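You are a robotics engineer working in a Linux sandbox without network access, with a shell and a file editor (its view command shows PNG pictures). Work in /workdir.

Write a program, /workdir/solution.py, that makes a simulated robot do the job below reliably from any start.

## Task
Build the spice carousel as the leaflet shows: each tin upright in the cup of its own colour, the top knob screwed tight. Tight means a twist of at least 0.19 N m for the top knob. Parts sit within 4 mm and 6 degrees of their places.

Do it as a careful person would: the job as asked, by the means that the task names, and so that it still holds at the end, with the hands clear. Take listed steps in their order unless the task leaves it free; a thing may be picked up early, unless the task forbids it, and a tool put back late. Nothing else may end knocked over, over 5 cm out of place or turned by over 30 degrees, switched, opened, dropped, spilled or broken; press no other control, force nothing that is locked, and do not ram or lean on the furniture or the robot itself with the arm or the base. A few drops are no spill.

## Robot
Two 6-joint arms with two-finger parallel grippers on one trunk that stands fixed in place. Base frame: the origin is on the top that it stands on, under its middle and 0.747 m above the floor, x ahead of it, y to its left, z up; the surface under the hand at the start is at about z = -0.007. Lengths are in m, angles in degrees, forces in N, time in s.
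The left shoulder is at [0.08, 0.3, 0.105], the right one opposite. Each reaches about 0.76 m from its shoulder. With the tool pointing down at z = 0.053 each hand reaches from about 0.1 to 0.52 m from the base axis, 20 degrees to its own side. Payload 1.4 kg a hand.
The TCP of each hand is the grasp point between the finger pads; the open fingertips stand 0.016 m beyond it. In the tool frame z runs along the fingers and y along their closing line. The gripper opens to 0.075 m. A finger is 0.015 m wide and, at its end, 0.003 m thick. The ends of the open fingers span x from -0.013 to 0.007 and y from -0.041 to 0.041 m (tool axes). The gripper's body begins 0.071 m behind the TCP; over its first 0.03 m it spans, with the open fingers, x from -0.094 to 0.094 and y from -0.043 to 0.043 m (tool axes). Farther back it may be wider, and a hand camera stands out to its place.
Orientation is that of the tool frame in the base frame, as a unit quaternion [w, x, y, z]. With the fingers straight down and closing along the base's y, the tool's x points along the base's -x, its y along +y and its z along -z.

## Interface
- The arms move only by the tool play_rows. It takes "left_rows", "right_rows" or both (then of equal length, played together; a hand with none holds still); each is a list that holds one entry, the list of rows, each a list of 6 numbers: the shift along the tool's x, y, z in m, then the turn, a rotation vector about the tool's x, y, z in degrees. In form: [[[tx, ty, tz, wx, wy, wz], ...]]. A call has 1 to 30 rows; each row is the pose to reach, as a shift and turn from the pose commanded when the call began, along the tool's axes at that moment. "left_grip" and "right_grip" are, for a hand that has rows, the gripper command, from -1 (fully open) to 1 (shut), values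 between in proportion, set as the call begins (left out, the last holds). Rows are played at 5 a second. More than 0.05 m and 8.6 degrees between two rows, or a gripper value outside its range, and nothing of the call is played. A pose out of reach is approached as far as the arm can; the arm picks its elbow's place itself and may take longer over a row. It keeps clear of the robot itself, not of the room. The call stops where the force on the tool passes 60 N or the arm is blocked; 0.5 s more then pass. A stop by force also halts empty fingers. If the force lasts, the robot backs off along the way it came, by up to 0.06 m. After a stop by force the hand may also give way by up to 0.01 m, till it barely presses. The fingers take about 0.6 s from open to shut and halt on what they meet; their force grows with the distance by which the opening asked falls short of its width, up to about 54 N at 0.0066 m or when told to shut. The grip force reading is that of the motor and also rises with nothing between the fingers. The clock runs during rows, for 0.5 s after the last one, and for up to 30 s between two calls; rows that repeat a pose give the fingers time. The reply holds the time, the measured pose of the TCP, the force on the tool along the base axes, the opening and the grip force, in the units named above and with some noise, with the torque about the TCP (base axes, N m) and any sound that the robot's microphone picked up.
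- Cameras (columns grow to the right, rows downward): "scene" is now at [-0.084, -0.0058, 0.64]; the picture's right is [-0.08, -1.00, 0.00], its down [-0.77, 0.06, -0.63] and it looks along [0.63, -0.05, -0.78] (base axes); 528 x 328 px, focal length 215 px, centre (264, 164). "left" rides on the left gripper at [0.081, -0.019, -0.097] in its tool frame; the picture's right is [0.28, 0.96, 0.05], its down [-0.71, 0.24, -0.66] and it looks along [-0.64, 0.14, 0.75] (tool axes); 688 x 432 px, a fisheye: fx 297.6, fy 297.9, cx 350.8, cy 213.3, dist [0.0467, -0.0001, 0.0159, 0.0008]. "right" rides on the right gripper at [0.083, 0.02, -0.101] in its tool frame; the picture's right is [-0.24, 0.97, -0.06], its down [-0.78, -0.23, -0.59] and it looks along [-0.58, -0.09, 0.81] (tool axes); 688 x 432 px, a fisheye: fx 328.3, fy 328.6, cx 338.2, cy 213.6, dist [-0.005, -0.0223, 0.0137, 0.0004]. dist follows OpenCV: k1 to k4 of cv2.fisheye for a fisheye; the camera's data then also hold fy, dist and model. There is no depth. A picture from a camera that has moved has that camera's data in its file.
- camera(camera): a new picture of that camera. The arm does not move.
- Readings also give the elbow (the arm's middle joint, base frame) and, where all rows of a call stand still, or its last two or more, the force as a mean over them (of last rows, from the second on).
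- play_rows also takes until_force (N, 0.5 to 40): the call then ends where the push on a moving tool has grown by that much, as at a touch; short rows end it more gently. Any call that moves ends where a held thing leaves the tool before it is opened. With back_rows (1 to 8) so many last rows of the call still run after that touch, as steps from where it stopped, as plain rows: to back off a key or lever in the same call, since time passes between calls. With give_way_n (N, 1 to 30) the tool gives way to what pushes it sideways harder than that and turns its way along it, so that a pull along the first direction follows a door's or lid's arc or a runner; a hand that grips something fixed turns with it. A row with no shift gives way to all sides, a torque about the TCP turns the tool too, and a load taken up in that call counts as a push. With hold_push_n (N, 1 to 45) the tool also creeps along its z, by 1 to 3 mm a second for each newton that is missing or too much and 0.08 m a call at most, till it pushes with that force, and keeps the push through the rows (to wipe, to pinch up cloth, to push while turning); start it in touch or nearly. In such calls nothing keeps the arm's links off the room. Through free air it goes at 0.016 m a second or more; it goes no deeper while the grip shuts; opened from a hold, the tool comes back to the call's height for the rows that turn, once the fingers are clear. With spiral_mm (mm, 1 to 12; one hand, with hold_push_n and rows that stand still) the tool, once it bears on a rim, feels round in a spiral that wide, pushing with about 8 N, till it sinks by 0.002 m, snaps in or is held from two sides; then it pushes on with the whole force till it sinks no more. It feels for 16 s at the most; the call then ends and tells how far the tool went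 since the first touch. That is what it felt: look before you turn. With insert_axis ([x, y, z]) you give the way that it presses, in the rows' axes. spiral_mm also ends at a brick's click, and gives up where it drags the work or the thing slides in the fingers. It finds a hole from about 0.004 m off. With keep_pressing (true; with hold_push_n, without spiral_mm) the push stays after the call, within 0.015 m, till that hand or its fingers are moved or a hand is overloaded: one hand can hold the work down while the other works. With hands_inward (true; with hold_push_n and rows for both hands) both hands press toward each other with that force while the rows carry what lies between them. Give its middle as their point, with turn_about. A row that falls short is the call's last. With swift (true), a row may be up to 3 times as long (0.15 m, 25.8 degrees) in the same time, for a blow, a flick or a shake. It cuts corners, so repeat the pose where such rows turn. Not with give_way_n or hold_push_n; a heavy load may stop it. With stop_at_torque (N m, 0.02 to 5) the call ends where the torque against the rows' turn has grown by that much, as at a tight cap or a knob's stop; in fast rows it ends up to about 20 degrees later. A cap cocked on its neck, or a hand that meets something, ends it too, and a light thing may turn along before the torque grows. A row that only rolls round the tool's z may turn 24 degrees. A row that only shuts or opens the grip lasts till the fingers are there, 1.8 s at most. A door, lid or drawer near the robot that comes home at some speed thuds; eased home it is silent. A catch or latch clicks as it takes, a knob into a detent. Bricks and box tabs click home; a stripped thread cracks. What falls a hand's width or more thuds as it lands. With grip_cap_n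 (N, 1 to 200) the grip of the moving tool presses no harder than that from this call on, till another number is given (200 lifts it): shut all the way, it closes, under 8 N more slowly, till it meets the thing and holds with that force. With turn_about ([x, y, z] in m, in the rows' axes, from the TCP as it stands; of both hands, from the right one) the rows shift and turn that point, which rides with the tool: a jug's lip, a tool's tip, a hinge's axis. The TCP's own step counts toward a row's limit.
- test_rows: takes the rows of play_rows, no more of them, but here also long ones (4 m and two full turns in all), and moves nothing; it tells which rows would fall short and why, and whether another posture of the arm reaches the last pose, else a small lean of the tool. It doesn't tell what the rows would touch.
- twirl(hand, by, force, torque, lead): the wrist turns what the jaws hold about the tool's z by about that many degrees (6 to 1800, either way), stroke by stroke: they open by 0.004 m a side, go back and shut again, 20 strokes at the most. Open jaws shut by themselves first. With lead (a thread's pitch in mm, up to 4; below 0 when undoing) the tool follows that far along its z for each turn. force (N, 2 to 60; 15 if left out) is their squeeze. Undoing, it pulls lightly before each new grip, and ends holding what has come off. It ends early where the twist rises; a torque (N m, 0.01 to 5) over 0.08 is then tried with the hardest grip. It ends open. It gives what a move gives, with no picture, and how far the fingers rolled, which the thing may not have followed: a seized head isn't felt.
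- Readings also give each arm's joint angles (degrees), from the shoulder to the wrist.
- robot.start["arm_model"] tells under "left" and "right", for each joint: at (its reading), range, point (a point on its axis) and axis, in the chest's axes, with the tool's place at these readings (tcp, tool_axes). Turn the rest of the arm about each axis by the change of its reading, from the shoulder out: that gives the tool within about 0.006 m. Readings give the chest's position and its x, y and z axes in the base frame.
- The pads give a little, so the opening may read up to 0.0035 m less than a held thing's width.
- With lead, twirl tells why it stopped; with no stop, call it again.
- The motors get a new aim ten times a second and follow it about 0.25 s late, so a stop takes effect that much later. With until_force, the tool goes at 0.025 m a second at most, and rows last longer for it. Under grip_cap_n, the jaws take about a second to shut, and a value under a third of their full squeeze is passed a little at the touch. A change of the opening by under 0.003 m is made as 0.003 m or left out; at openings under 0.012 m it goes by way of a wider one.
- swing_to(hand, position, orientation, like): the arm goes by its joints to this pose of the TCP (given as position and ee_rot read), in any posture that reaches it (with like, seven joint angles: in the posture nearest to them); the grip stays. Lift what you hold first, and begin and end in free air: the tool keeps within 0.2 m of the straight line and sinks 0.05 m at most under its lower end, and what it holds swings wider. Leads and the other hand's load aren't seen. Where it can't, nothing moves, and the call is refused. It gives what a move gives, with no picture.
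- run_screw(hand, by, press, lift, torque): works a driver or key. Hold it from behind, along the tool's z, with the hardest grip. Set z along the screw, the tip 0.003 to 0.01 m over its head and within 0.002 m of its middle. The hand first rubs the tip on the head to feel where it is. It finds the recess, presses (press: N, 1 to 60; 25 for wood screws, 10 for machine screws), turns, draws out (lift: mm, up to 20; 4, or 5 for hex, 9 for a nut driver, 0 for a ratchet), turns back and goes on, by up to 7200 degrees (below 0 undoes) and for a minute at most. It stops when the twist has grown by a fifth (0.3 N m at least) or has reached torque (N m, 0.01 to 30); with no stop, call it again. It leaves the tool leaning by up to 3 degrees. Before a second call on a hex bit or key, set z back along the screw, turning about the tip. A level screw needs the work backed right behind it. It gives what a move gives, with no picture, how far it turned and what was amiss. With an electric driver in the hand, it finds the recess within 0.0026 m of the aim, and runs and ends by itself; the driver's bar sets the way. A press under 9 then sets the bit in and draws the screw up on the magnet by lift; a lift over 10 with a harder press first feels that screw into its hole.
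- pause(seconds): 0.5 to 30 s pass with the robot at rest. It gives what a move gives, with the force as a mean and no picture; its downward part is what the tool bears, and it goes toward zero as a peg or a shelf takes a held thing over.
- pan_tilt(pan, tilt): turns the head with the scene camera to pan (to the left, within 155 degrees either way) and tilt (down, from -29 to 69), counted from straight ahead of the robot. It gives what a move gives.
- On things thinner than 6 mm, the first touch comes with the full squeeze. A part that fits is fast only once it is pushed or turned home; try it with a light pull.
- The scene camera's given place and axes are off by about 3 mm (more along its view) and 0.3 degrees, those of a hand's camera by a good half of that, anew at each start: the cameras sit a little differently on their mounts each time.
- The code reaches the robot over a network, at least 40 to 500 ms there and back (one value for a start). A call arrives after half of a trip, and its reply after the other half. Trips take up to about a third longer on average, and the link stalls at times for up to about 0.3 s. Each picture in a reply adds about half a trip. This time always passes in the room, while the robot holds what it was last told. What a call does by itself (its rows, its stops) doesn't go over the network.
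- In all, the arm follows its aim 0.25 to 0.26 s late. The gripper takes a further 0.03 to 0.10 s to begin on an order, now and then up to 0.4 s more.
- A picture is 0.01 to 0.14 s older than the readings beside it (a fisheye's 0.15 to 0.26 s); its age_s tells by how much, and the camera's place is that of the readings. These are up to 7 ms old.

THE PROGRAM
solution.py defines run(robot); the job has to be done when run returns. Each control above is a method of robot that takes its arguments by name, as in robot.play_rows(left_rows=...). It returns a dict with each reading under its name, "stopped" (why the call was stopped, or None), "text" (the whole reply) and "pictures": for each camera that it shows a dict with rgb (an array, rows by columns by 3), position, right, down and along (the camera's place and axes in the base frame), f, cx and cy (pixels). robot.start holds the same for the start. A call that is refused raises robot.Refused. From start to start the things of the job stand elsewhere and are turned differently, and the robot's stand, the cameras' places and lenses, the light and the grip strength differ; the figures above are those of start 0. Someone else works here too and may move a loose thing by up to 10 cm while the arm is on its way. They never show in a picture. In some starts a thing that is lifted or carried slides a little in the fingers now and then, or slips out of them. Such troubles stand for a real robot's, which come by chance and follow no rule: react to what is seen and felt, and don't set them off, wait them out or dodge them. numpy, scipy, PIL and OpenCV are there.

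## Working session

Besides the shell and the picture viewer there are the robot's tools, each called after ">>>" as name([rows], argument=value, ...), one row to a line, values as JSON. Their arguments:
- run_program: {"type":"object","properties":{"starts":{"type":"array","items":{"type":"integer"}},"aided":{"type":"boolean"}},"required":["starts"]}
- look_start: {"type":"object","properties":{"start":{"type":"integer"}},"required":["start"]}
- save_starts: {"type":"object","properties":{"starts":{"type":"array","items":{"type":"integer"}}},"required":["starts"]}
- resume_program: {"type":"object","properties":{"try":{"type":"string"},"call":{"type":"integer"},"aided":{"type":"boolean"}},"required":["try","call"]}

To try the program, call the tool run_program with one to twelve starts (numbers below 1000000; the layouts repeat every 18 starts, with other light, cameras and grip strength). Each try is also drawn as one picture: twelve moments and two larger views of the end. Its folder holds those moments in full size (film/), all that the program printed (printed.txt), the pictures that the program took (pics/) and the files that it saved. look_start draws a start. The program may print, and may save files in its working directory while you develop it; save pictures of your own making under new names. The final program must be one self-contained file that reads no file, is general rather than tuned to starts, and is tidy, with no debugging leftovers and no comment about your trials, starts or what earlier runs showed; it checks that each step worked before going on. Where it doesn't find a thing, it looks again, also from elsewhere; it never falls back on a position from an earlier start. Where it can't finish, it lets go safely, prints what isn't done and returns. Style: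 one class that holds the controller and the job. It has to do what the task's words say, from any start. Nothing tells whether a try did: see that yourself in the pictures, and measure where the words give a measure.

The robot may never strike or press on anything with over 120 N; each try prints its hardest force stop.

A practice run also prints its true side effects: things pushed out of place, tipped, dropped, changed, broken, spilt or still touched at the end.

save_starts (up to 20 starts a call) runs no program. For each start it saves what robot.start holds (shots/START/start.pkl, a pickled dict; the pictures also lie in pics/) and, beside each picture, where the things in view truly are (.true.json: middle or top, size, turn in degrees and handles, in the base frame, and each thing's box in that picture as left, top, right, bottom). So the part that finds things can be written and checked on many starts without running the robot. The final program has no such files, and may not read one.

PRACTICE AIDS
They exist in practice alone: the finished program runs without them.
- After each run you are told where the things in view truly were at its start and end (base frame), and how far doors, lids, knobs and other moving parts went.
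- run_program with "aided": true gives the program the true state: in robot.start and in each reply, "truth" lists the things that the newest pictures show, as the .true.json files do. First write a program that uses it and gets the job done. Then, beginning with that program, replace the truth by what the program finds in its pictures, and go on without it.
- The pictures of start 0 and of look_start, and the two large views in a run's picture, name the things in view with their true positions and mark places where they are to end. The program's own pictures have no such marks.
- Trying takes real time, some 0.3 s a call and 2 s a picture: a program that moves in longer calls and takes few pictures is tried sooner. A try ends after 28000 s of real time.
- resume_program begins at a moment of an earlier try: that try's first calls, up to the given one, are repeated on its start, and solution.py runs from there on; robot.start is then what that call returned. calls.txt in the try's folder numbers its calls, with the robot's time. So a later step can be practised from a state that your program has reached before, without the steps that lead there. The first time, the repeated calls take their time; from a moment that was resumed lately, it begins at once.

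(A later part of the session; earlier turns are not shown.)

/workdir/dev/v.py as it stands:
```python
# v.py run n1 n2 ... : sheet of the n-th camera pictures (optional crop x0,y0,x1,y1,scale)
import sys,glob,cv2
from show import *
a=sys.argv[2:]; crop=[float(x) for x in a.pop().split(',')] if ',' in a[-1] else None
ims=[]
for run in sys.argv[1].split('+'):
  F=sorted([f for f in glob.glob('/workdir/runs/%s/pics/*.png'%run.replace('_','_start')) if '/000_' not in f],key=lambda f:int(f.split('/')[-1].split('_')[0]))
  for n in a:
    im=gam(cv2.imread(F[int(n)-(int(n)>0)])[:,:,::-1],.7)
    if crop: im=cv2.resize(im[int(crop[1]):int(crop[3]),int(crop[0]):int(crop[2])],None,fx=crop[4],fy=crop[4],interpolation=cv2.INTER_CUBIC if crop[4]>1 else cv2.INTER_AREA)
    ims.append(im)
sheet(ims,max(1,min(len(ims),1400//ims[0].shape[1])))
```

View /workdir/runs/044_start134/film.png

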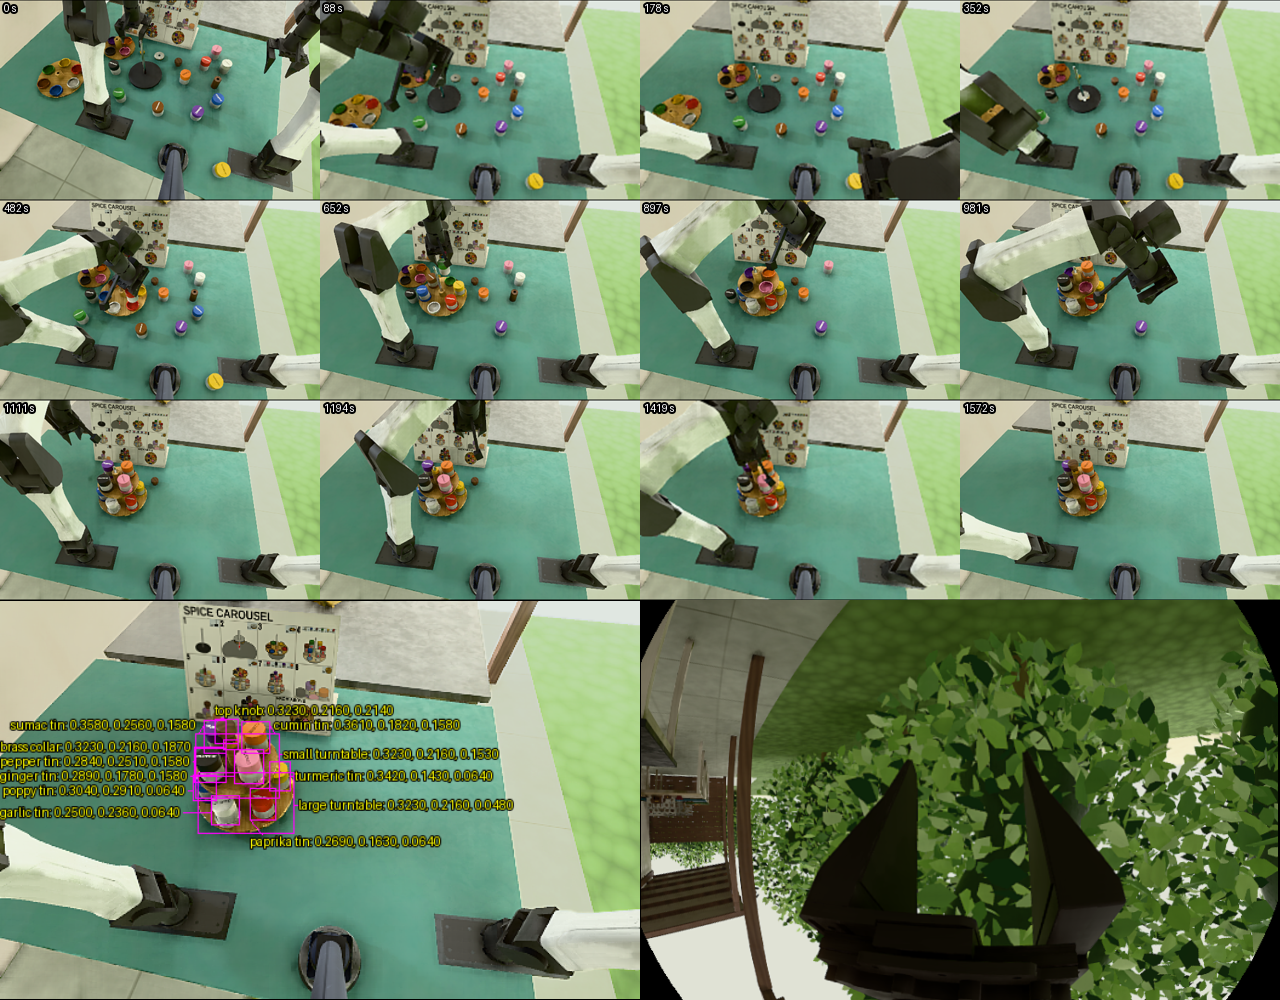

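>>> run_program(starts=[135,136,137,138,139,140,141,142,143], aided=false)

```text
start 135: the program ran to its end; ended at 1864 s after 952 calls; force stops 0; side effects: none; picture: runs/045_start135/film.png
truly, at the start (base frame, m): carousel base middle [0.263, 0.21, 0.107], turned -92.0 degrees; ball race middle [0.284, 0.365, 0.006], turned 13.0 degrees; paprika tin middle [0.167, -0.029, 0.029], turned 122.0 degrees; turmeric tin middle [0.289, 0.044, 0.029], turned -49.0 degrees; oregano tin middle [0.473, 0.029, 0.029], turned -122.0 degrees; cinnamon tin middle [0.473, 0.207, 0.029], turned 147.0 degrees; poppy tin middle [0.477, -0.092, 0.029], turned -96.0 degrees; garlic tin middle [0.432, -0.25, 0.029], turned -85.0 degrees; large turntable middle [0.488, 0.615, 0.019], turned -108.0 degrees; cumin tin middle [0.31, -0.202, 0.029], turned 129.0 degrees; sumac tin middle [0.407, 0.036, 0.029], turned 108.0 degrees; pepper tin middle [0.301, -0.102, 0.029], turned -52.0 degrees; ginger tin middle [0.377, -0.09, 0.029], turned -78.0 degrees; small turntable middle [0.45, 0.35, 0.029], turned -92.0 degrees; spacer column middle [0.28, -0.032, 0.029], turned 68.0 degrees; brass collar middle [0.542, -0.029, 0.006], turned 103.0 degrees
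truly, at the end (base frame, m): paprika tin middle [0.198, 0.229, 0.066], turned -159.0 degrees; turmeric tin middle [0.22, 0.155, 0.066], turned -40.0 degrees; oregano tin middle [0.295, 0.135, 0.066], turned -84.0 degrees; garlic tin middle [0.253, 0.286, 0.066], turned -47.0 degrees; large turntable middle [0.274, 0.211, 0.05], turned 136.0 degrees; cumin tin middle [0.286, 0.158, 0.162], turned 129.0 degrees; sumac tin middle [0.326, 0.223, 0.162], turned 138.0 degrees; pepper tin middle [0.262, 0.262, 0.162], turned -33.0 degrees; ginger tin middle [0.221, 0.198, 0.162], turned -28.0 degrees; small turntable middle [0.274, 0.211, 0.156], turned -122.0 degrees; brass collar middle [0.274, 0.211, 0.192], turned 122.0 degrees; top knob middle [0.274, 0.211, 0.219], turned -160.0 degrees
Trying again: stopped in row 11 (left hand): the held thing left the tool; the commanded pose is now the measured one
Trying again: the poppy is not in the hand
The carousel is built. The knob was tightened with 0.58 N m.

start 136: the program ran to its end; ended at 1746 s after 846 calls; force stops 0; side effects: none; picture: runs/045_start136/film.png
truly, at the start (base frame, m): carousel base middle [0.17, 0.018, 0.096], turned -122.0 degrees; ball race middle [0.51, -0.114, -0.002], turned 57.0 degrees; paprika tin middle [0.525, -0.416, 0.02], turned -88.0 degrees; turmeric tin middle [0.275, -0.515, 0.02], turned 124.0 degrees; oregano tin middle [0.133, -0.186, 0.02], turned 110.0 degrees; cinnamon tin middle [0.373, -0.327, 0.02], turned -178.0 degrees; poppy tin middle [0.402, -0.454, 0.02], turned -10.0 degrees; garlic tin middle [0.085, -0.563, 0.02], turned 149.0 degrees; large turntable middle [0.248, 0.304, 0.01], turned 85.0 degrees; cumin tin middle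 [0.287, -0.292, 0.02], turned -170.0 degrees; pepper tin middle [0.51, -0.197, 0.02], turned 40.0 degrees; ginger tin middle [0.457, -0.267, 0.02], turned -135.0 degrees; small turntable middle [0.448, 0.014, 0.021], turned -95.0 degrees; spacer column middle [0.28, -0.178, 0.021], turned 15.0 degrees; brass collar middle [0.337, -0.206, -0.002], turned -147.0 degrees; top knob middle [0.41, -0.138, 0.009], turned 148.0 degrees
truly, at the end (base frame, m): carousel base middle [0.17, 0.018, 0.096], turned -122.0 degrees; paprika tin middle [0.244, 0.002, 0.057], turned -8.0 degrees; turmeric tin middle [0.222, 0.075, 0.057], turned -118.0 degrees; oregano tin middle [0.148, 0.092, 0.057], turned 109.0 degrees; cinnamon tin middle [0.096, 0.035, 0.057], turned -119.0 degrees; poppy tin middle [0.118, -0.038, 0.057], turned 140.0 degrees; garlic tin middle [0.192, -0.055, 0.057], turned -94.0 degrees; large turntable middle [0.17, 0.019, 0.041], turned -43.0 degrees; cumin tin middle [0.221, 0.006, 0.151], turned -101.0 degrees; sumac tin middle [0.182, 0.069, 0.151], turned 131.0 degrees; pepper tin middle [0.119, 0.03, 0.151], turned 173.0 degrees; ginger tin middle [0.162, -0.041, 0.153], turned -100.0 degrees; small turntable middle [0.17, 0.018, 0.145], turned -58.0 degrees; brass collar middle [0.17, 0.018, 0.18], turned -60.0 degrees; top knob middle [0.17, 0.018, 0.206], turned 134.0 degrees
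Trying again: there is no free way for the left hand
Trying again: there is no free way for the left hand
Trying again: there is no free way for the left hand
Trying again: there is no free way for the left hand
Trying again: there is no free way for the left hand
Trying again: there is no free way for the left hand
Trying again: there is no free way for the left hand
Trying again: the garlic catches on its way down
The carousel is built. The knob was tightened with 0.43 N m.

start 137: the program ran to its end; ended at 1932 s after 979 calls; force stops 0; side effects: none; picture: runs/045_start137/film.png
truly, at the start (base frame, m): carousel base middle [0.272, 0.117, 0.092], turned -94.0 degrees; ball race middle [0.513, 0.041, -0.003], turned 137.0 degrees; paprika tin middle [0.487, 0.138, 0.018], turned 178.0 degrees; turmeric tin middle [0.253, -0.167, 0.018], turned 160.0 degrees; oregano tin middle [0.477, -0.04, 0.018], turned 119.0 degrees; cinnamon tin middle [0.523, -0.165, 0.018], turned 169.0 degrees; poppy tin middle [0.4, -0.103, 0.018], turned 83.0 degrees; garlic tin middle [0.33, -0.057, 0.018], turned 162.0 degrees; large turntable middle [0.212, 0.493, 0.009], turned 17.0 degrees; cumin tin middle [0.153, -0.214, 0.018], turned 52.0 degrees; sumac tin middle [0.342, -0.404, 0.018], turned -30.0 degrees; pepper tin middle [0.423, 0.169, 0.018], turned 134.0 degrees; ginger tin middle [0.431, -0.184, 0.018], turned 126.0 degrees; small turntable middle [0.451, 0.345, 0.019], turned -90.0 degrees; spacer column middle [0.43, 0.002, 0.019], turned 100.0 degrees; brass collar middle [0.186, -0.049, -0.003], turned 176.0 degrees
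truly, at the end (base frame, m): paprika tin middle [0.244, 0.064, 0.054], turned 149.0 degrees; turmeric tin middle [0.317, 0.069, 0.054], turned -158.0 degrees; poppy tin middle [0.234, 0.191, 0.054], turned 165.0 degrees; garlic tin middle [0.203, 0.124, 0.054], turned 123.0 degrees; large turntable middle [0.276, 0.13, 0.038], turned -145.0 degrees; cumin tin middle [0.264, 0.082, 0.144], turned 13.0 degrees; sumac tin middle [0.324, 0.12, 0.144], turned 9.0 degrees; pepper tin middle [0.286, 0.18, 0.144], turned 8.0 degrees; ginger tin middle [0.227, 0.142, 0.144], turned 160.0 degrees; small turntable middle [0.275, 0.13, 0.139], turned -148.0 degrees; brass collar middle [0.276, 0.13, 0.173], turned -169.0 degrees; top knob middle [0.275, 0.13, 0.198], turned 128.0 degrees
Trying again: stopped in row 8 (left hand): the held thing left the tool; the commanded pose is now the measured one
Trying again: the pepper is not in the hand
Trying again: stopped in row 8 (left hand): the held thing left the tool; the commanded pose is now the measured one
Trying again: the ginger is not in the hand
The carousel is built. The knob was tightened with 0.32 N m.

start 138: the program ran to its end; ended at 1601 s after 863 calls; force stops 0; side effects: none; picture: runs/045_start138/film.png
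truly, at the start (base frame, m): carousel base middle [0.291, 0.127, 0.101], turned -102.0 degrees; ball race middle [0.393, -0.251, 0.004], turned -5.0 degrees; paprika tin middle [0.369, -0.028, 0.026], turned -94.0 degrees; turmeric tin middle [0.247, -0.344, 0.026], turned -15.0 degrees; oregano tin middle [0.434, -0.048, 0.026], turned 104.0 degrees; cinnamon tin middle [0.205, -0.188, 0.026], turned 16.0 degrees; poppy tin middle [0.42, 0.02, 0.026], turned -86.0 degrees; garlic tin middle [0.291, 0.313, 0.026], turned 152.0 degrees; large turntable middle [0.32, 0.542, 0.016], turned -108.0 degrees; cumin tin middle [0.459, 0.129, 0.026], turned 56.0 degrees; sumac tin middle [0.16, 0.17, 0.026], turned -54.0 degrees; pepper tin middle [0.199, -0.023, 0.026], turned -99.0 degrees; ginger tin middle [0.325, -0.167, 0.026], turned 18.0 degrees; small turntable middle [0.421, 0.326, 0.026], turned -78.0 degrees; spacer column middle [0.386, -0.188, 0.026], turned 160.0 degrees; brass collar middle [0.278, 0.012, 0.004], turned 174.0 degrees
truly, at the end (base frame, m): paprika tin middle [0.22, 0.104, 0.062], turned -174.0 degrees; turmeric tin middle [0.274, 0.051, 0.062], turned 26.0 degrees; poppy tin middle [0.311, 0.197, 0.062], turned -6.0 degrees; garlic tin middle [0.237, 0.176, 0.062], turned -178.0 degrees; large turntable middle [0.292, 0.124, 0.047], turned 166.0 degrees; cumin tin middle [0.31, 0.076, 0.155], turned 66.0 degrees; sumac tin middle [0.339, 0.142, 0.155], turned -14.0 degrees; pepper tin middle [0.273, 0.172, 0.155], turned -70.0 degrees; ginger tin middle [0.245, 0.105, 0.155], turned 18.0 degrees; small turntable middle [0.292, 0.124, 0.15], turned -114.0 degrees; brass collar middle [0.292, 0.124, 0.184], turned -156.0 degrees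; top knob middle [0.292, 0.124, 0.21], turned -56.0 degrees
The carousel is built. The knob was tightened with 0.56 N m.

start 139: the program ran to its end; ended at 1295 s after 752 calls; force stops 0; side effects: none; picture: runs/045_start139/film.png
truly, at the start (base frame, m): carousel base middle [0.336, 0.189, 0.089], turned -111.0 degrees; ball race middle [0.219, 0.283, 0.0], turned 0.0 degrees; paprika tin middle [0.153, -0.266, 0.02], turned 151.0 degrees; turmeric tin middle [0.351, -0.1, 0.02], turned 97.0 degrees; oregano tin middle [0.44, -0.034, 0.02], turned 84.0 degrees; cinnamon tin middle [0.235, 0.387, 0.02], turned -7.0 degrees; poppy tin middle [0.27, 0.023, 0.02], turned 117.0 degrees; garlic tin middle [0.427, 0.032, 0.02], turned 58.0 degrees; large turntable middle [0.478, 0.529, 0.011], turned 70.0 degrees; cumin tin middle [0.358, 0.01, 0.02], turned -110.0 degrees; sumac tin middle [0.428, -0.115, 0.02], turned -167.0 degrees; pepper tin middle [0.492, 0.141, 0.02], turned 74.0 degrees; ginger tin middle [0.209, 0.144, 0.02], turned 36.0 degrees; small turntable middle [0.459, 0.319, 0.021], turned -106.0 degrees; spacer column middle [0.176, -0.023, 0.021], turned 30.0 degrees; brass collar middle [0.493, 0.22, 0.0], turned -65.0 degrees
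truly, at the end (base frame, m): turmeric tin middle [0.315, 0.255, 0.054], turned 87.0 degrees; oregano tin middle [0.267, 0.204, 0.054], turned 114.0 degrees; cinnamon tin middle [0.289, 0.138, 0.054], turned -116.0 degrees; poppy tin middle [0.356, 0.122, 0.054], turned 138.0 degrees; large turntable middle [0.336, 0.189, 0.039], turned 17.0 degrees; cumin tin middle [0.342, 0.143, 0.139], turned -129.0 degrees; sumac tin middle [0.384, 0.195, 0.139], turned -108.0 degrees; pepper tin middle [0.33, 0.235, 0.139], turned -17.0 degrees; ginger tin middle [0.29, 0.182, 0.139], turned 36.0 degrees; small turntable middle [0.336, 0.189, 0.134], turned -128.0 degrees; brass collar middle [0.336, 0.189, 0.165], turned -45.0 degrees; top knob middle [0.336, 0.189, 0.189], turned -150.0 degrees
The carousel is built. The knob was tightened with 0.44 N m.

start 140: the program ran to its end; ended at 1494 s after 797 calls; force stops 0; side effects: none; picture: runs/045_start140/film.png
truly, at the start (base frame, m): carousel base middle [0.276, 0.157, 0.102], turned -77.0 degrees; ball race middle [0.095, 0.171, 0.003], turned 152.0 degrees; paprika tin middle [0.446, 0.124, 0.025], turned -160.0 degrees; turmeric tin middle [0.221, -0.074, 0.025], turned -44.0 degrees; oregano tin middle [0.284, -0.188, 0.025], turned -102.0 degrees; cinnamon tin middle [0.097, 0.082, 0.025], turned 71.0 degrees; poppy tin middle [0.424, -0.172, 0.025], turned 160.0 degrees; garlic tin middle [0.218, 0.05, 0.025], turned -54.0 degrees; large turntable middle [0.225, 0.494, 0.015], turned 15.0 degrees; cumin tin middle [0.337, -0.049, 0.025], turned 176.0 degrees; sumac tin middle [0.396, 0.246, 0.025], turned -96.0 degrees; pepper tin middle [0.452, 0.054, 0.025], turned 171.0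 degrees; ginger tin middle [0.456, -0.033, 0.025], turned 4.0 degrees; small turntable middle [0.439, 0.417, 0.026], turned 99.0 degrees; spacer column middle [0.26, 0.294, 0.026], turned -38.0 degrees; brass collar middle [0.4, 0.108, 0.003], turned -166.0 degrees
truly, at the end (base frame, m): oregano tin middle [0.288, 0.232, 0.062], turned -23.0 degrees; cinnamon tin middle [0.216, 0.204, 0.062], turned 29.0 degrees; poppy tin middle [0.203, 0.128, 0.062], turned -123.0 degrees; garlic tin middle [0.264, 0.08, 0.062], turned -2.0 degrees; large turntable middle [0.276, 0.156, 0.046], turned -69.0 degrees; cumin tin middle [0.273, 0.208, 0.157], turned 166.0 degrees; sumac tin middle [0.224, 0.153, 0.157], turned 155.0 degrees; pepper tin middle [0.279, 0.104, 0.157], turned 111.0 degrees; ginger tin middle [0.328, 0.16, 0.157], turned 45.0 degrees; small turntable middle [0.276, 0.156, 0.151], turned 48.0 degrees; brass collar middle [0.276, 0.156, 0.186], turned 106.0 degrees; top knob middle [0.276, 0.156, 0.213], turned -72.0 degrees
The carousel is built. The knob was tightened with 0.64 N m.

start 141: the program ran to its end; ended at 1550 s after 733 calls; force stops 0; side effects: none; picture: runs/045_start141/film.png
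truly, at the start (base frame, m): carousel base middle [0.241, 0.351, 0.092], turned -81.0 degrees; ball race middle [0.411, 0.178, -0.002], turned -125.0 degrees; paprika tin middle [0.25, -0.078, 0.019], turned 21.0 degrees; turmeric tin middle [0.04, -0.131, 0.019], turned -62.0 degrees; oregano tin middle [0.394, -0.094, 0.019], turned -81.0 degrees; cinnamon tin middle [0.324, 0.028, 0.019], turned 60.0 degrees; poppy tin middle [0.208, 0.189, 0.019], turned 68.0 degrees; garlic tin middle [0.464, 0.044, 0.019], turned 141.0 degrees; large turntable middle [0.376, 0.57, 0.01], turned 163.0 degrees; cumin tin middle [0.456, -0.184, 0.019], turned 60.0 degrees; sumac tin middle [0.229, -0.305, 0.019], turned -10.0 degrees; pepper tin middle [0.241, 0.084, 0.019], turned 7.0 degrees; ginger tin middle [0.381, -0.162, 0.019], turned 152.0 degrees; small turntable middle [0.464, 0.31, 0.019], turned -112.0 degrees; spacer column middle [0.212, 0.024, 0.019], turned 120.0 degrees; brass collar middle [0.399, 0.099, -0.002], turned -178.0 degrees
truly, at the end (base frame, m): carousel base middle [0.238, 0.349, 0.092], turned -81.0 degrees; paprika tin middle [0.166, 0.337, 0.054], turned -111.0 degrees; turmeric tin middle [0.211, 0.281, 0.054], turned -11.0 degrees; oregano tin middle [0.283, 0.291, 0.054], turned 9.0 degrees; cinnamon tin middle [0.309, 0.359, 0.054], turned 141.0 degrees; garlic tin middle [0.193, 0.405, 0.054], turned -99.0 degrees; large turntable middle [0.238, 0.348, 0.039], turned 158.0 degrees; cumin tin middle [0.255, 0.301, 0.144], turned 161.0 degrees; sumac tin middle [0.285, 0.365, 0.144], turned 90.0 degrees; pepper tin middle [0.222, 0.395, 0.144], turned 117.0 degrees; ginger tin middle [0.433, 0.355, 0.019], turned 118.0 degrees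; small turntable middle [0.238, 0.348, 0.139], turned -116.0 degrees; brass collar middle [0.399, 0.099, -0.002], turned -178.0 degrees; top knob middle [0.316, 0.159, 0.009], turned 159.0 degrees
Trying again: there is no free way for the left hand
Trying again: there is no free way for the left hand
Trying again: there is no free way for the left hand
Trying again: there is no free way for the left hand
Trying again: there is no free way for the left hand
Trying again: there is no free way for the left hand
Trying again: there is no free way for the left hand
Trying again: there is no free way for the left hand
Trying again: there is no free way for the left hand
Trying again: there is no free way for the left hand
Trying again: there is no free way for the left hand
Trying again: there is no free way for the left hand
Trying again: there is no free way for the left hand
Trying again: there is no free way for the left hand
Trying again: there is no free way for the left hand
Trying again: there is no free way for the left hand
Trying again: there is no free way for the left hand
Trying again: there is no free way for the left hand
Trying again: there is no free way for the left hand
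Trying again: there is no free way for the left hand
Trying again: there is no free way for the left hand
Trying again: there is no free way for the left hand
Trying again: there is no free way for the left hand
Trying again: there is no free way for the left hand
Trying again: there is no free way for the left hand
Trying again: there is no free way for the left hand
Trying again: there is no free way for the left hand
Trying again: there is no free way for the left hand
Trying again: there is no free way for the left hand
Not done: ginger, collar, knob

start 142: the program ran to its end; ended at 11248 s after 3661 calls; force stops 0; side effects: wj spice knob on the floor; picture: runs/045_start142/film.png
truly, at the start (base frame, m): carousel base middle [0.312, 0.181, 0.088], turned -97.0 degrees; ball race middle [0.196, 0.317, -0.004], turned -86.0 degrees; paprika tin middle [0.462, 0.045, 0.017], turned -177.0 degrees; turmeric tin middle [0.126, 0.01, 0.017], turned 33.0 degrees; oregano tin middle [0.477, 0.274, 0.017], turned -173.0 degrees; cinnamon tin middle [0.241, -0.005, 0.017], turned -6.0 degrees; poppy tin middle [0.225, -0.218, 0.017], turned -123.0 degrees; garlic tin middle [0.276, -0.12, 0.017], turned 118.0 degrees; large turntable middle [0.156, 0.5, 0.008], turned -89.0 degrees; cumin tin middle [0.37, -0.285, 0.017], turned -139.0 degrees; sumac tin middle [0.323, -0.017, 0.017], turned -150.0 degrees; pepper tin middle [0.46, 0.139, 0.017], turned -78.0 degrees; ginger tin middle [0.155, 0.148, 0.017], turned 132.0 degrees; small turntable middle [0.376, 0.41, 0.017], turned -91.0 degrees; spacer column middle [0.207, 0.068, 0.017], turned 132.0 degrees; brass collar middle [0.479, -0.011, -0.004], turned 17.0 degrees
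truly, at the end (base frame, m): paprika tin middle [0.252, 0.223, 0.051], turned 144.0 degrees; turmeric tin middle [0.243, 0.153, 0.051], turned 43.0 degrees; oregano tin middle [0.299, 0.11, 0.051], turned 176.0 degrees; large turntable middle [0.308, 0.181, 0.036], turned 113.0 degrees; cumin tin middle [0.305, 0.133, 0.139], turned -79.0 degrees; sumac tin middle [0.357, 0.178, 0.139], turned -100.0 degrees; pepper tin middle [0.312, 0.23, 0.139], turned -78.0 degrees; ginger tin middle [0.261, 0.184, 0.139], turned 118.0 degrees; small turntable middle [0.308, 0.181, 0.134], turned -139.0 degrees; brass collar middle [0.309, 0.181, 0.166], turned 85.0 degrees
Trying again: something has been moved
Trying again: the knob can't be seen on the post
Trying again: not all parts can be found
Trying again: not all parts can be found
Trying again: the knob is not where it was
Trying again: not all parts can be found
Trying again: the knob is not where it was
Trying again: not all parts can be found
Trying again: the knob is not where it was
Trying again: not all parts can be found
Trying again: the knob is not where it was
Trying again: not all parts can be found
Trying again: not all parts can be found
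Trying again: the knob is not where it was
Trying again: not all parts can be found
Trying again: not all parts can be found
Trying again: the knob is not where it was
Trying again: not all parts can be found
Trying again: the knob is not where it was
Trying again: not all parts can be found
Trying again: the knob is not where it was
Trying again: not all parts can be found
Trying again: not all parts can be found
Trying again: not all parts can be found
Trying again: the knob is not where it was
Trying again: not all parts can be found
Trying again: the knob is not where it was
Trying again: not all parts can be found
Trying again: not all parts can be found
Not done: knob

start 143: the program ran to its end; ended at 1887 s after 920 calls; force stops 0; side effects: none; picture: runs/045_start143/film.png
truly, at the start (base frame, m): carousel base middle [0.171, 0.121, 0.097], turned 161.0 degrees; ball race middle [0.462, 0.069, -0.002], turned 26.0 degrees; paprika tin middle [0.375, 0.071, 0.02], turned 31.0 degrees; turmeric tin middle [0.26, -0.33, 0.02], turned 138.0 degrees; oregano tin middle [0.048, -0.149, 0.02], turned -84.0 degrees; cinnamon tin middle [0.263, -0.017, 0.02], turned -5.0 degrees; poppy tin middle [0.507, -0.256, 0.02], turned -63.0 degrees; garlic tin middle [0.303, -0.12, 0.02], turned 85.0 degrees; large turntable middle [0.207, 0.509, 0.011], turned 65.0 degrees; cumin tin middle [0.399, -0.155, 0.02], turned -33.0 degrees; sumac tin middle [0.185, -0.257, 0.02], turned 143.0 degrees; pepper tin middle [0.374, -0.069, 0.02], turned -143.0 degrees; ginger tin middle [0.237, -0.104, 0.02], turned -108.0 degrees; small turntable middle [0.4, 0.24, 0.021], turned -108.0 degrees; spacer column middle [0.194, -0.02, 0.021], turned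 -120.0 degrees; brass collar middle [0.528, -0.125, -0.002], turned 36.0 degrees
truly, at the end (base frame, m): paprika tin middle [0.215, 0.076, 0.057], turned 32.0 degrees; oregano tin middle [0.22, 0.208, 0.057], turned -26.0 degrees; cinnamon tin middle [0.145, 0.211, 0.057], turned -17.0 degrees; poppy tin middle [0.103, 0.147, 0.057], turned 6.0 degrees; garlic tin middle [0.137, 0.079, 0.057], turned 95.0 degrees; large turntable middle [0.179, 0.143, 0.041], turned -153.0 degrees; cumin tin middle [0.147, 0.102, 0.151], turned 21.0 degrees; sumac tin middle [0.22, 0.11, 0.151], turned 179.0 degrees; pepper tin middle [0.212, 0.184, 0.151], turned -155.0 degrees; ginger tin middle [0.138, 0.174, 0.151], turned -90.0 degrees; small turntable middle [0.18, 0.143, 0.145], turned -173.0 degrees; brass collar middle [0.18, 0.143, 0.18], turned 99.0 degrees; top knob middle [0.18, 0.143, 0.206], turned 18.0 degrees
Trying again: the spacer catches on its way down
The carousel is built. The knob was tightened with 0.50 N m.
```

```bash
cd /workdir; ls runs/045_start136; head -5 runs/045_start136/calls.txt | cut -c1-300; wc -l runs/045_start1{36,41,42}/calls.txt; ls runs/045_start136/pics | wc -l; cat runs/045_start136/pics/$(ls runs/045_start136/pics | grep json | sed -n 50p)
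```

```text
calls.txt
film
film.png
pics
printed.txt
solution.py
1 0.8 s swing_to
2 3.4 s play_rows
3 4.2 s swing_to
4 6.8 s play_rows
5 11.3 s play_rows
   846 runs/045_start136/calls.txt
   733 runs/045_start141/calls.txt
  3661 runs/045_start142/calls.txt
  5240 total
376
{"position": [-0.0893, 0.0072, 0.6334], "right": [0.102, -0.9948, 0.0], "down": [-0.8247, -0.0846, -0.5593], "along": [0.5563, 0.0571, -0.829], "f": 264.2, "cx": 264.0, "cy": 164.0, "age_s": 0.049}
```

View /workdir/runs/045_start136/film.png

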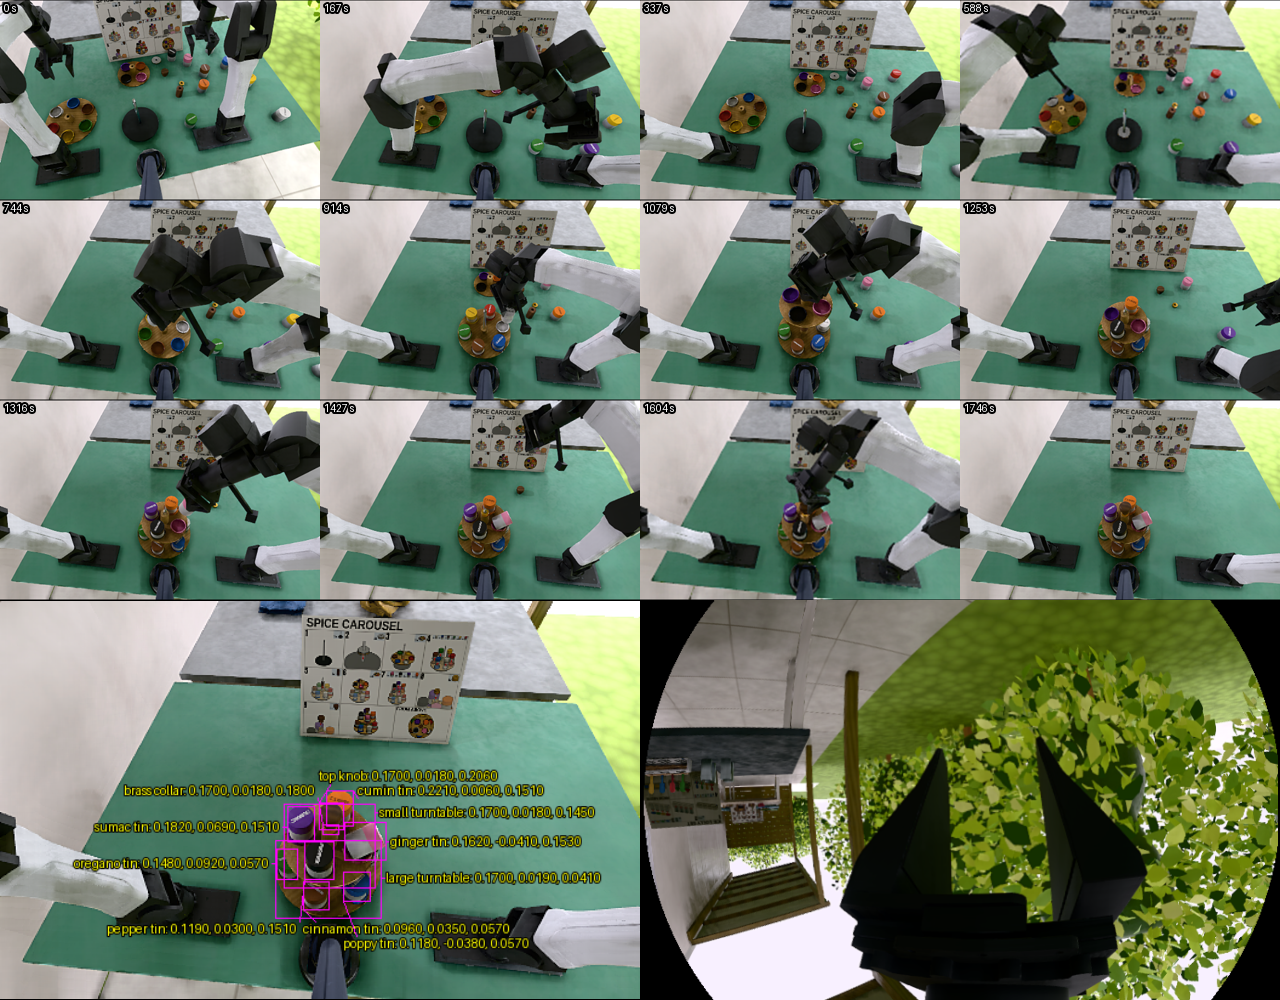

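View /workdir/runs/045_start141/film.png

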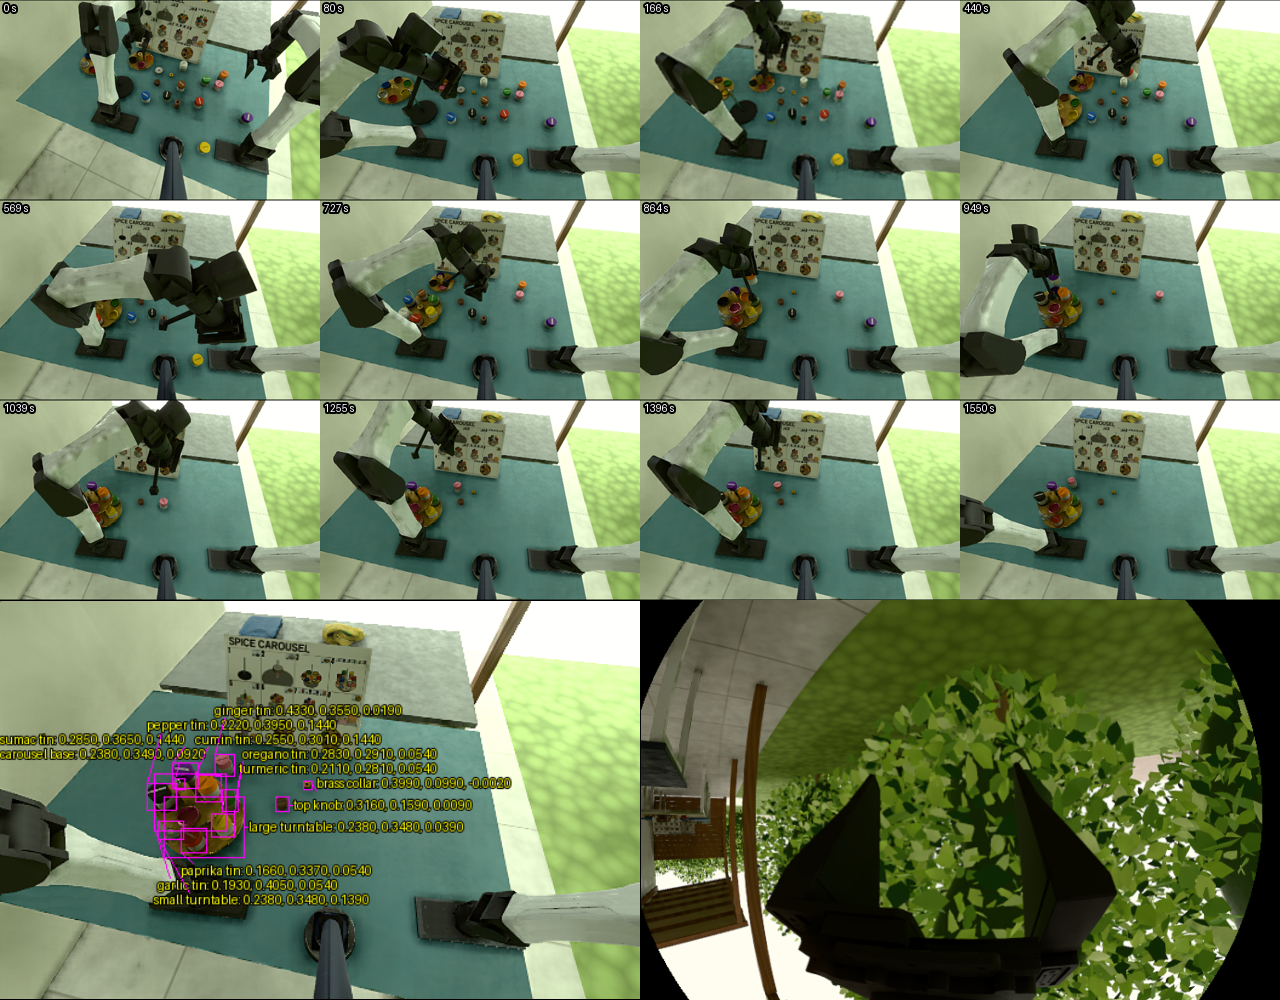

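```bash
cd /workdir; for r in 136 142; do echo $r; grep -n camera runs/045_start$r/calls.txt | awk '{print NR": "$0}' | awk -v r=$r '(r==136 && $3>1300 && $3<1470)||(r==142 && $3>1150 && $3<1500)' | tr '\n' ';'; echo; done; ls runs/045_start142/film; cat dev/show.py
```

```text
136
149: 631:631 1300.5 s camera;150: 638:638 1315.9 s camera;151: 640:640 1318.0 s camera;152: 648:648 1328.0 s camera;153: 652:652 1333.9 s camera;154: 654:654 1336.9 s camera;155: 656:656 1339.0 s camera;156: 662:662 1352.3 s camera;157: 664:664 1353.8 s camera;158: 683:683 1419.8 s camera;159: 687:687 1426.6 s camera;160: 689:689 1429.6 s camera;161: 691:691 1431.7 s camera;162: 697:697 1443.5 s camera;163: 699:699 1444.9 s camera;164: 709:709 1467.5 s camera;
142
108: 535:535 1151.5 s camera;109: 539:539 1158.9 s camera;110: 541:541 1162.3 s camera;111: 543:543 1165.1 s camera;112: 549:549 1178.6 s camera;113: 551:551 1180.8 s camera;114: 560:560 1194.5 s camera;115: 564:564 1202.2 s camera;116: 566:566 1205.7 s camera;117: 568:568 1208.4 s camera;118: 574:574 1221.5 s camera;119: 576:576 1223.3 s camera;120: 585:585 1241.8 s camera;121: 591:591 1256.3 s camera;122: 599:599 1278.1 s camera;123: 601:601 1282.5 s camera;124: 603:603 1284.7 s camera;125: 605:605 1288.6 s camera;126: 607:607 1291.1 s camera;127: 609:609 1294.6 s camera;128: 611:611 1296.8 s camera;129: 616:616 1320.7 s camera;130: 618:618 1323.3 s camera;131: 620:620 1327.7 s camera;132: 622:622 1330.2 s camera;133: 624:624 1333.8 s camera;134: 626:626 1335.9 s camera;135: 631:631 1352.5 s camera;136: 633:633 1357.2 s camera;137: 635:635 1361.8 s camera;138: 639:639 1374.1 s camera;139: 641:641 1379.0 s camera;140: 644:644 1389.5 s camera;141: 645:645 1390.2 s camera;142: 648:648 1399.4 s camera;143: 650:650 1403.1 s camera;144: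 652:652 1408.4 s camera;145: 654:654 1412.0 s camera;146: 658:658 1425.2 s camera;147: 660:660 1429.0 s camera;148: 662:662 1433.5 s camera;149: 666:666 1445.7 s camera;150: 668:668 1450.5 s camera;151: 670:670 1458.1 s camera;152: 672:672 1462.8 s camera;153: 678:678 1493.9 s camera;154: 680:680 1498.7 s camera;
00_0s.png
01_10024s.png
02_10384s.png
03_10573s.png
04_10737s.png
05_10816s.png
06_10904s.png
07_11026s.png
08_11121s.png
09_11176s.png
10_11230s.png
11_11248s.png
import pickle,cv2,numpy as np,sys
def load(run): return pickle.load(open(f'/workdir/runs/{run}/log.pkl','rb'))
def pics(run):
    st,log=load(run)
    return [(k['camera'],r['pictures'][k['camera']],r.get('truth'),last) for n,k,r,cmd,last in log if n=='camera']
def sheet(ims,cols,out='a'):
    h=max(i.shape[0] for i in ims);w=max(i.shape[1] for i in ims)
    ims=[cv2.copyMakeBorder(np.ascontiguousarray(i),0,h-i.shape[0],0,w-i.shape[1],cv2.BORDER_CONSTANT) for i in ims]
    while len(ims)%cols: ims.append(ims[0]*0)
    cv2.imwrite(f'/workdir/pics/{out}.png',np.vstack([np.hstack(ims[i:i+cols]) for i in range(0,len(ims),cols)])[:,:,::-1])
def gam(im,g=.6): return (255*(im/255.)**g).astype('u1')
```

```bash
cd /workdir/dev; python v.py 045_136 151 152 153 156 157 158 0,0,688,432,1; cp ../pics/a.png ../pics/b.png; python v.py 045_142 119 120 121 122 123 124 0,0,688,432,1; ls ../runs/045_start142/pics | head; sed -n 574,600p ../runs/045_start142/calls.txt | tr '\n' ';'
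```

```text
000_left.json
000_left.png
000_right.json
000_right.png
000_scene.json
000_scene.png
013_scene.json
013_scene.png
015_scene.json
015_scene.png
574 1221.5 s camera;575 1223.0 s play_rows;576 1223.3 s camera;577 1225.6 s play_rows;578 1227.0 s play_rows;579 1228.5 s play_rows;580 1229.7 s play_rows;581 1230.9 s play_rows;582 1233.0 s play_rows;583 1239.6 s play_rows;584 1241.4 s play_rows;585 1241.8 s camera;586 1244.2 s play_rows;587 1245.7 s play_rows;588 1247.7 s play_rows;589 1254.1 s play_rows;590 1255.9 s play_rows;591 1256.3 s camera;592 1258.2 s play_rows;593 1259.6 s play_rows;594 1261.7 s play_rows;595 1268.1 s play_rows;596 1271.2 s play_rows;597 1272.5 s play_rows;598 1277.8 s play_rows;599 1278.1 s camera;600 1282.1 s play_rows;
```

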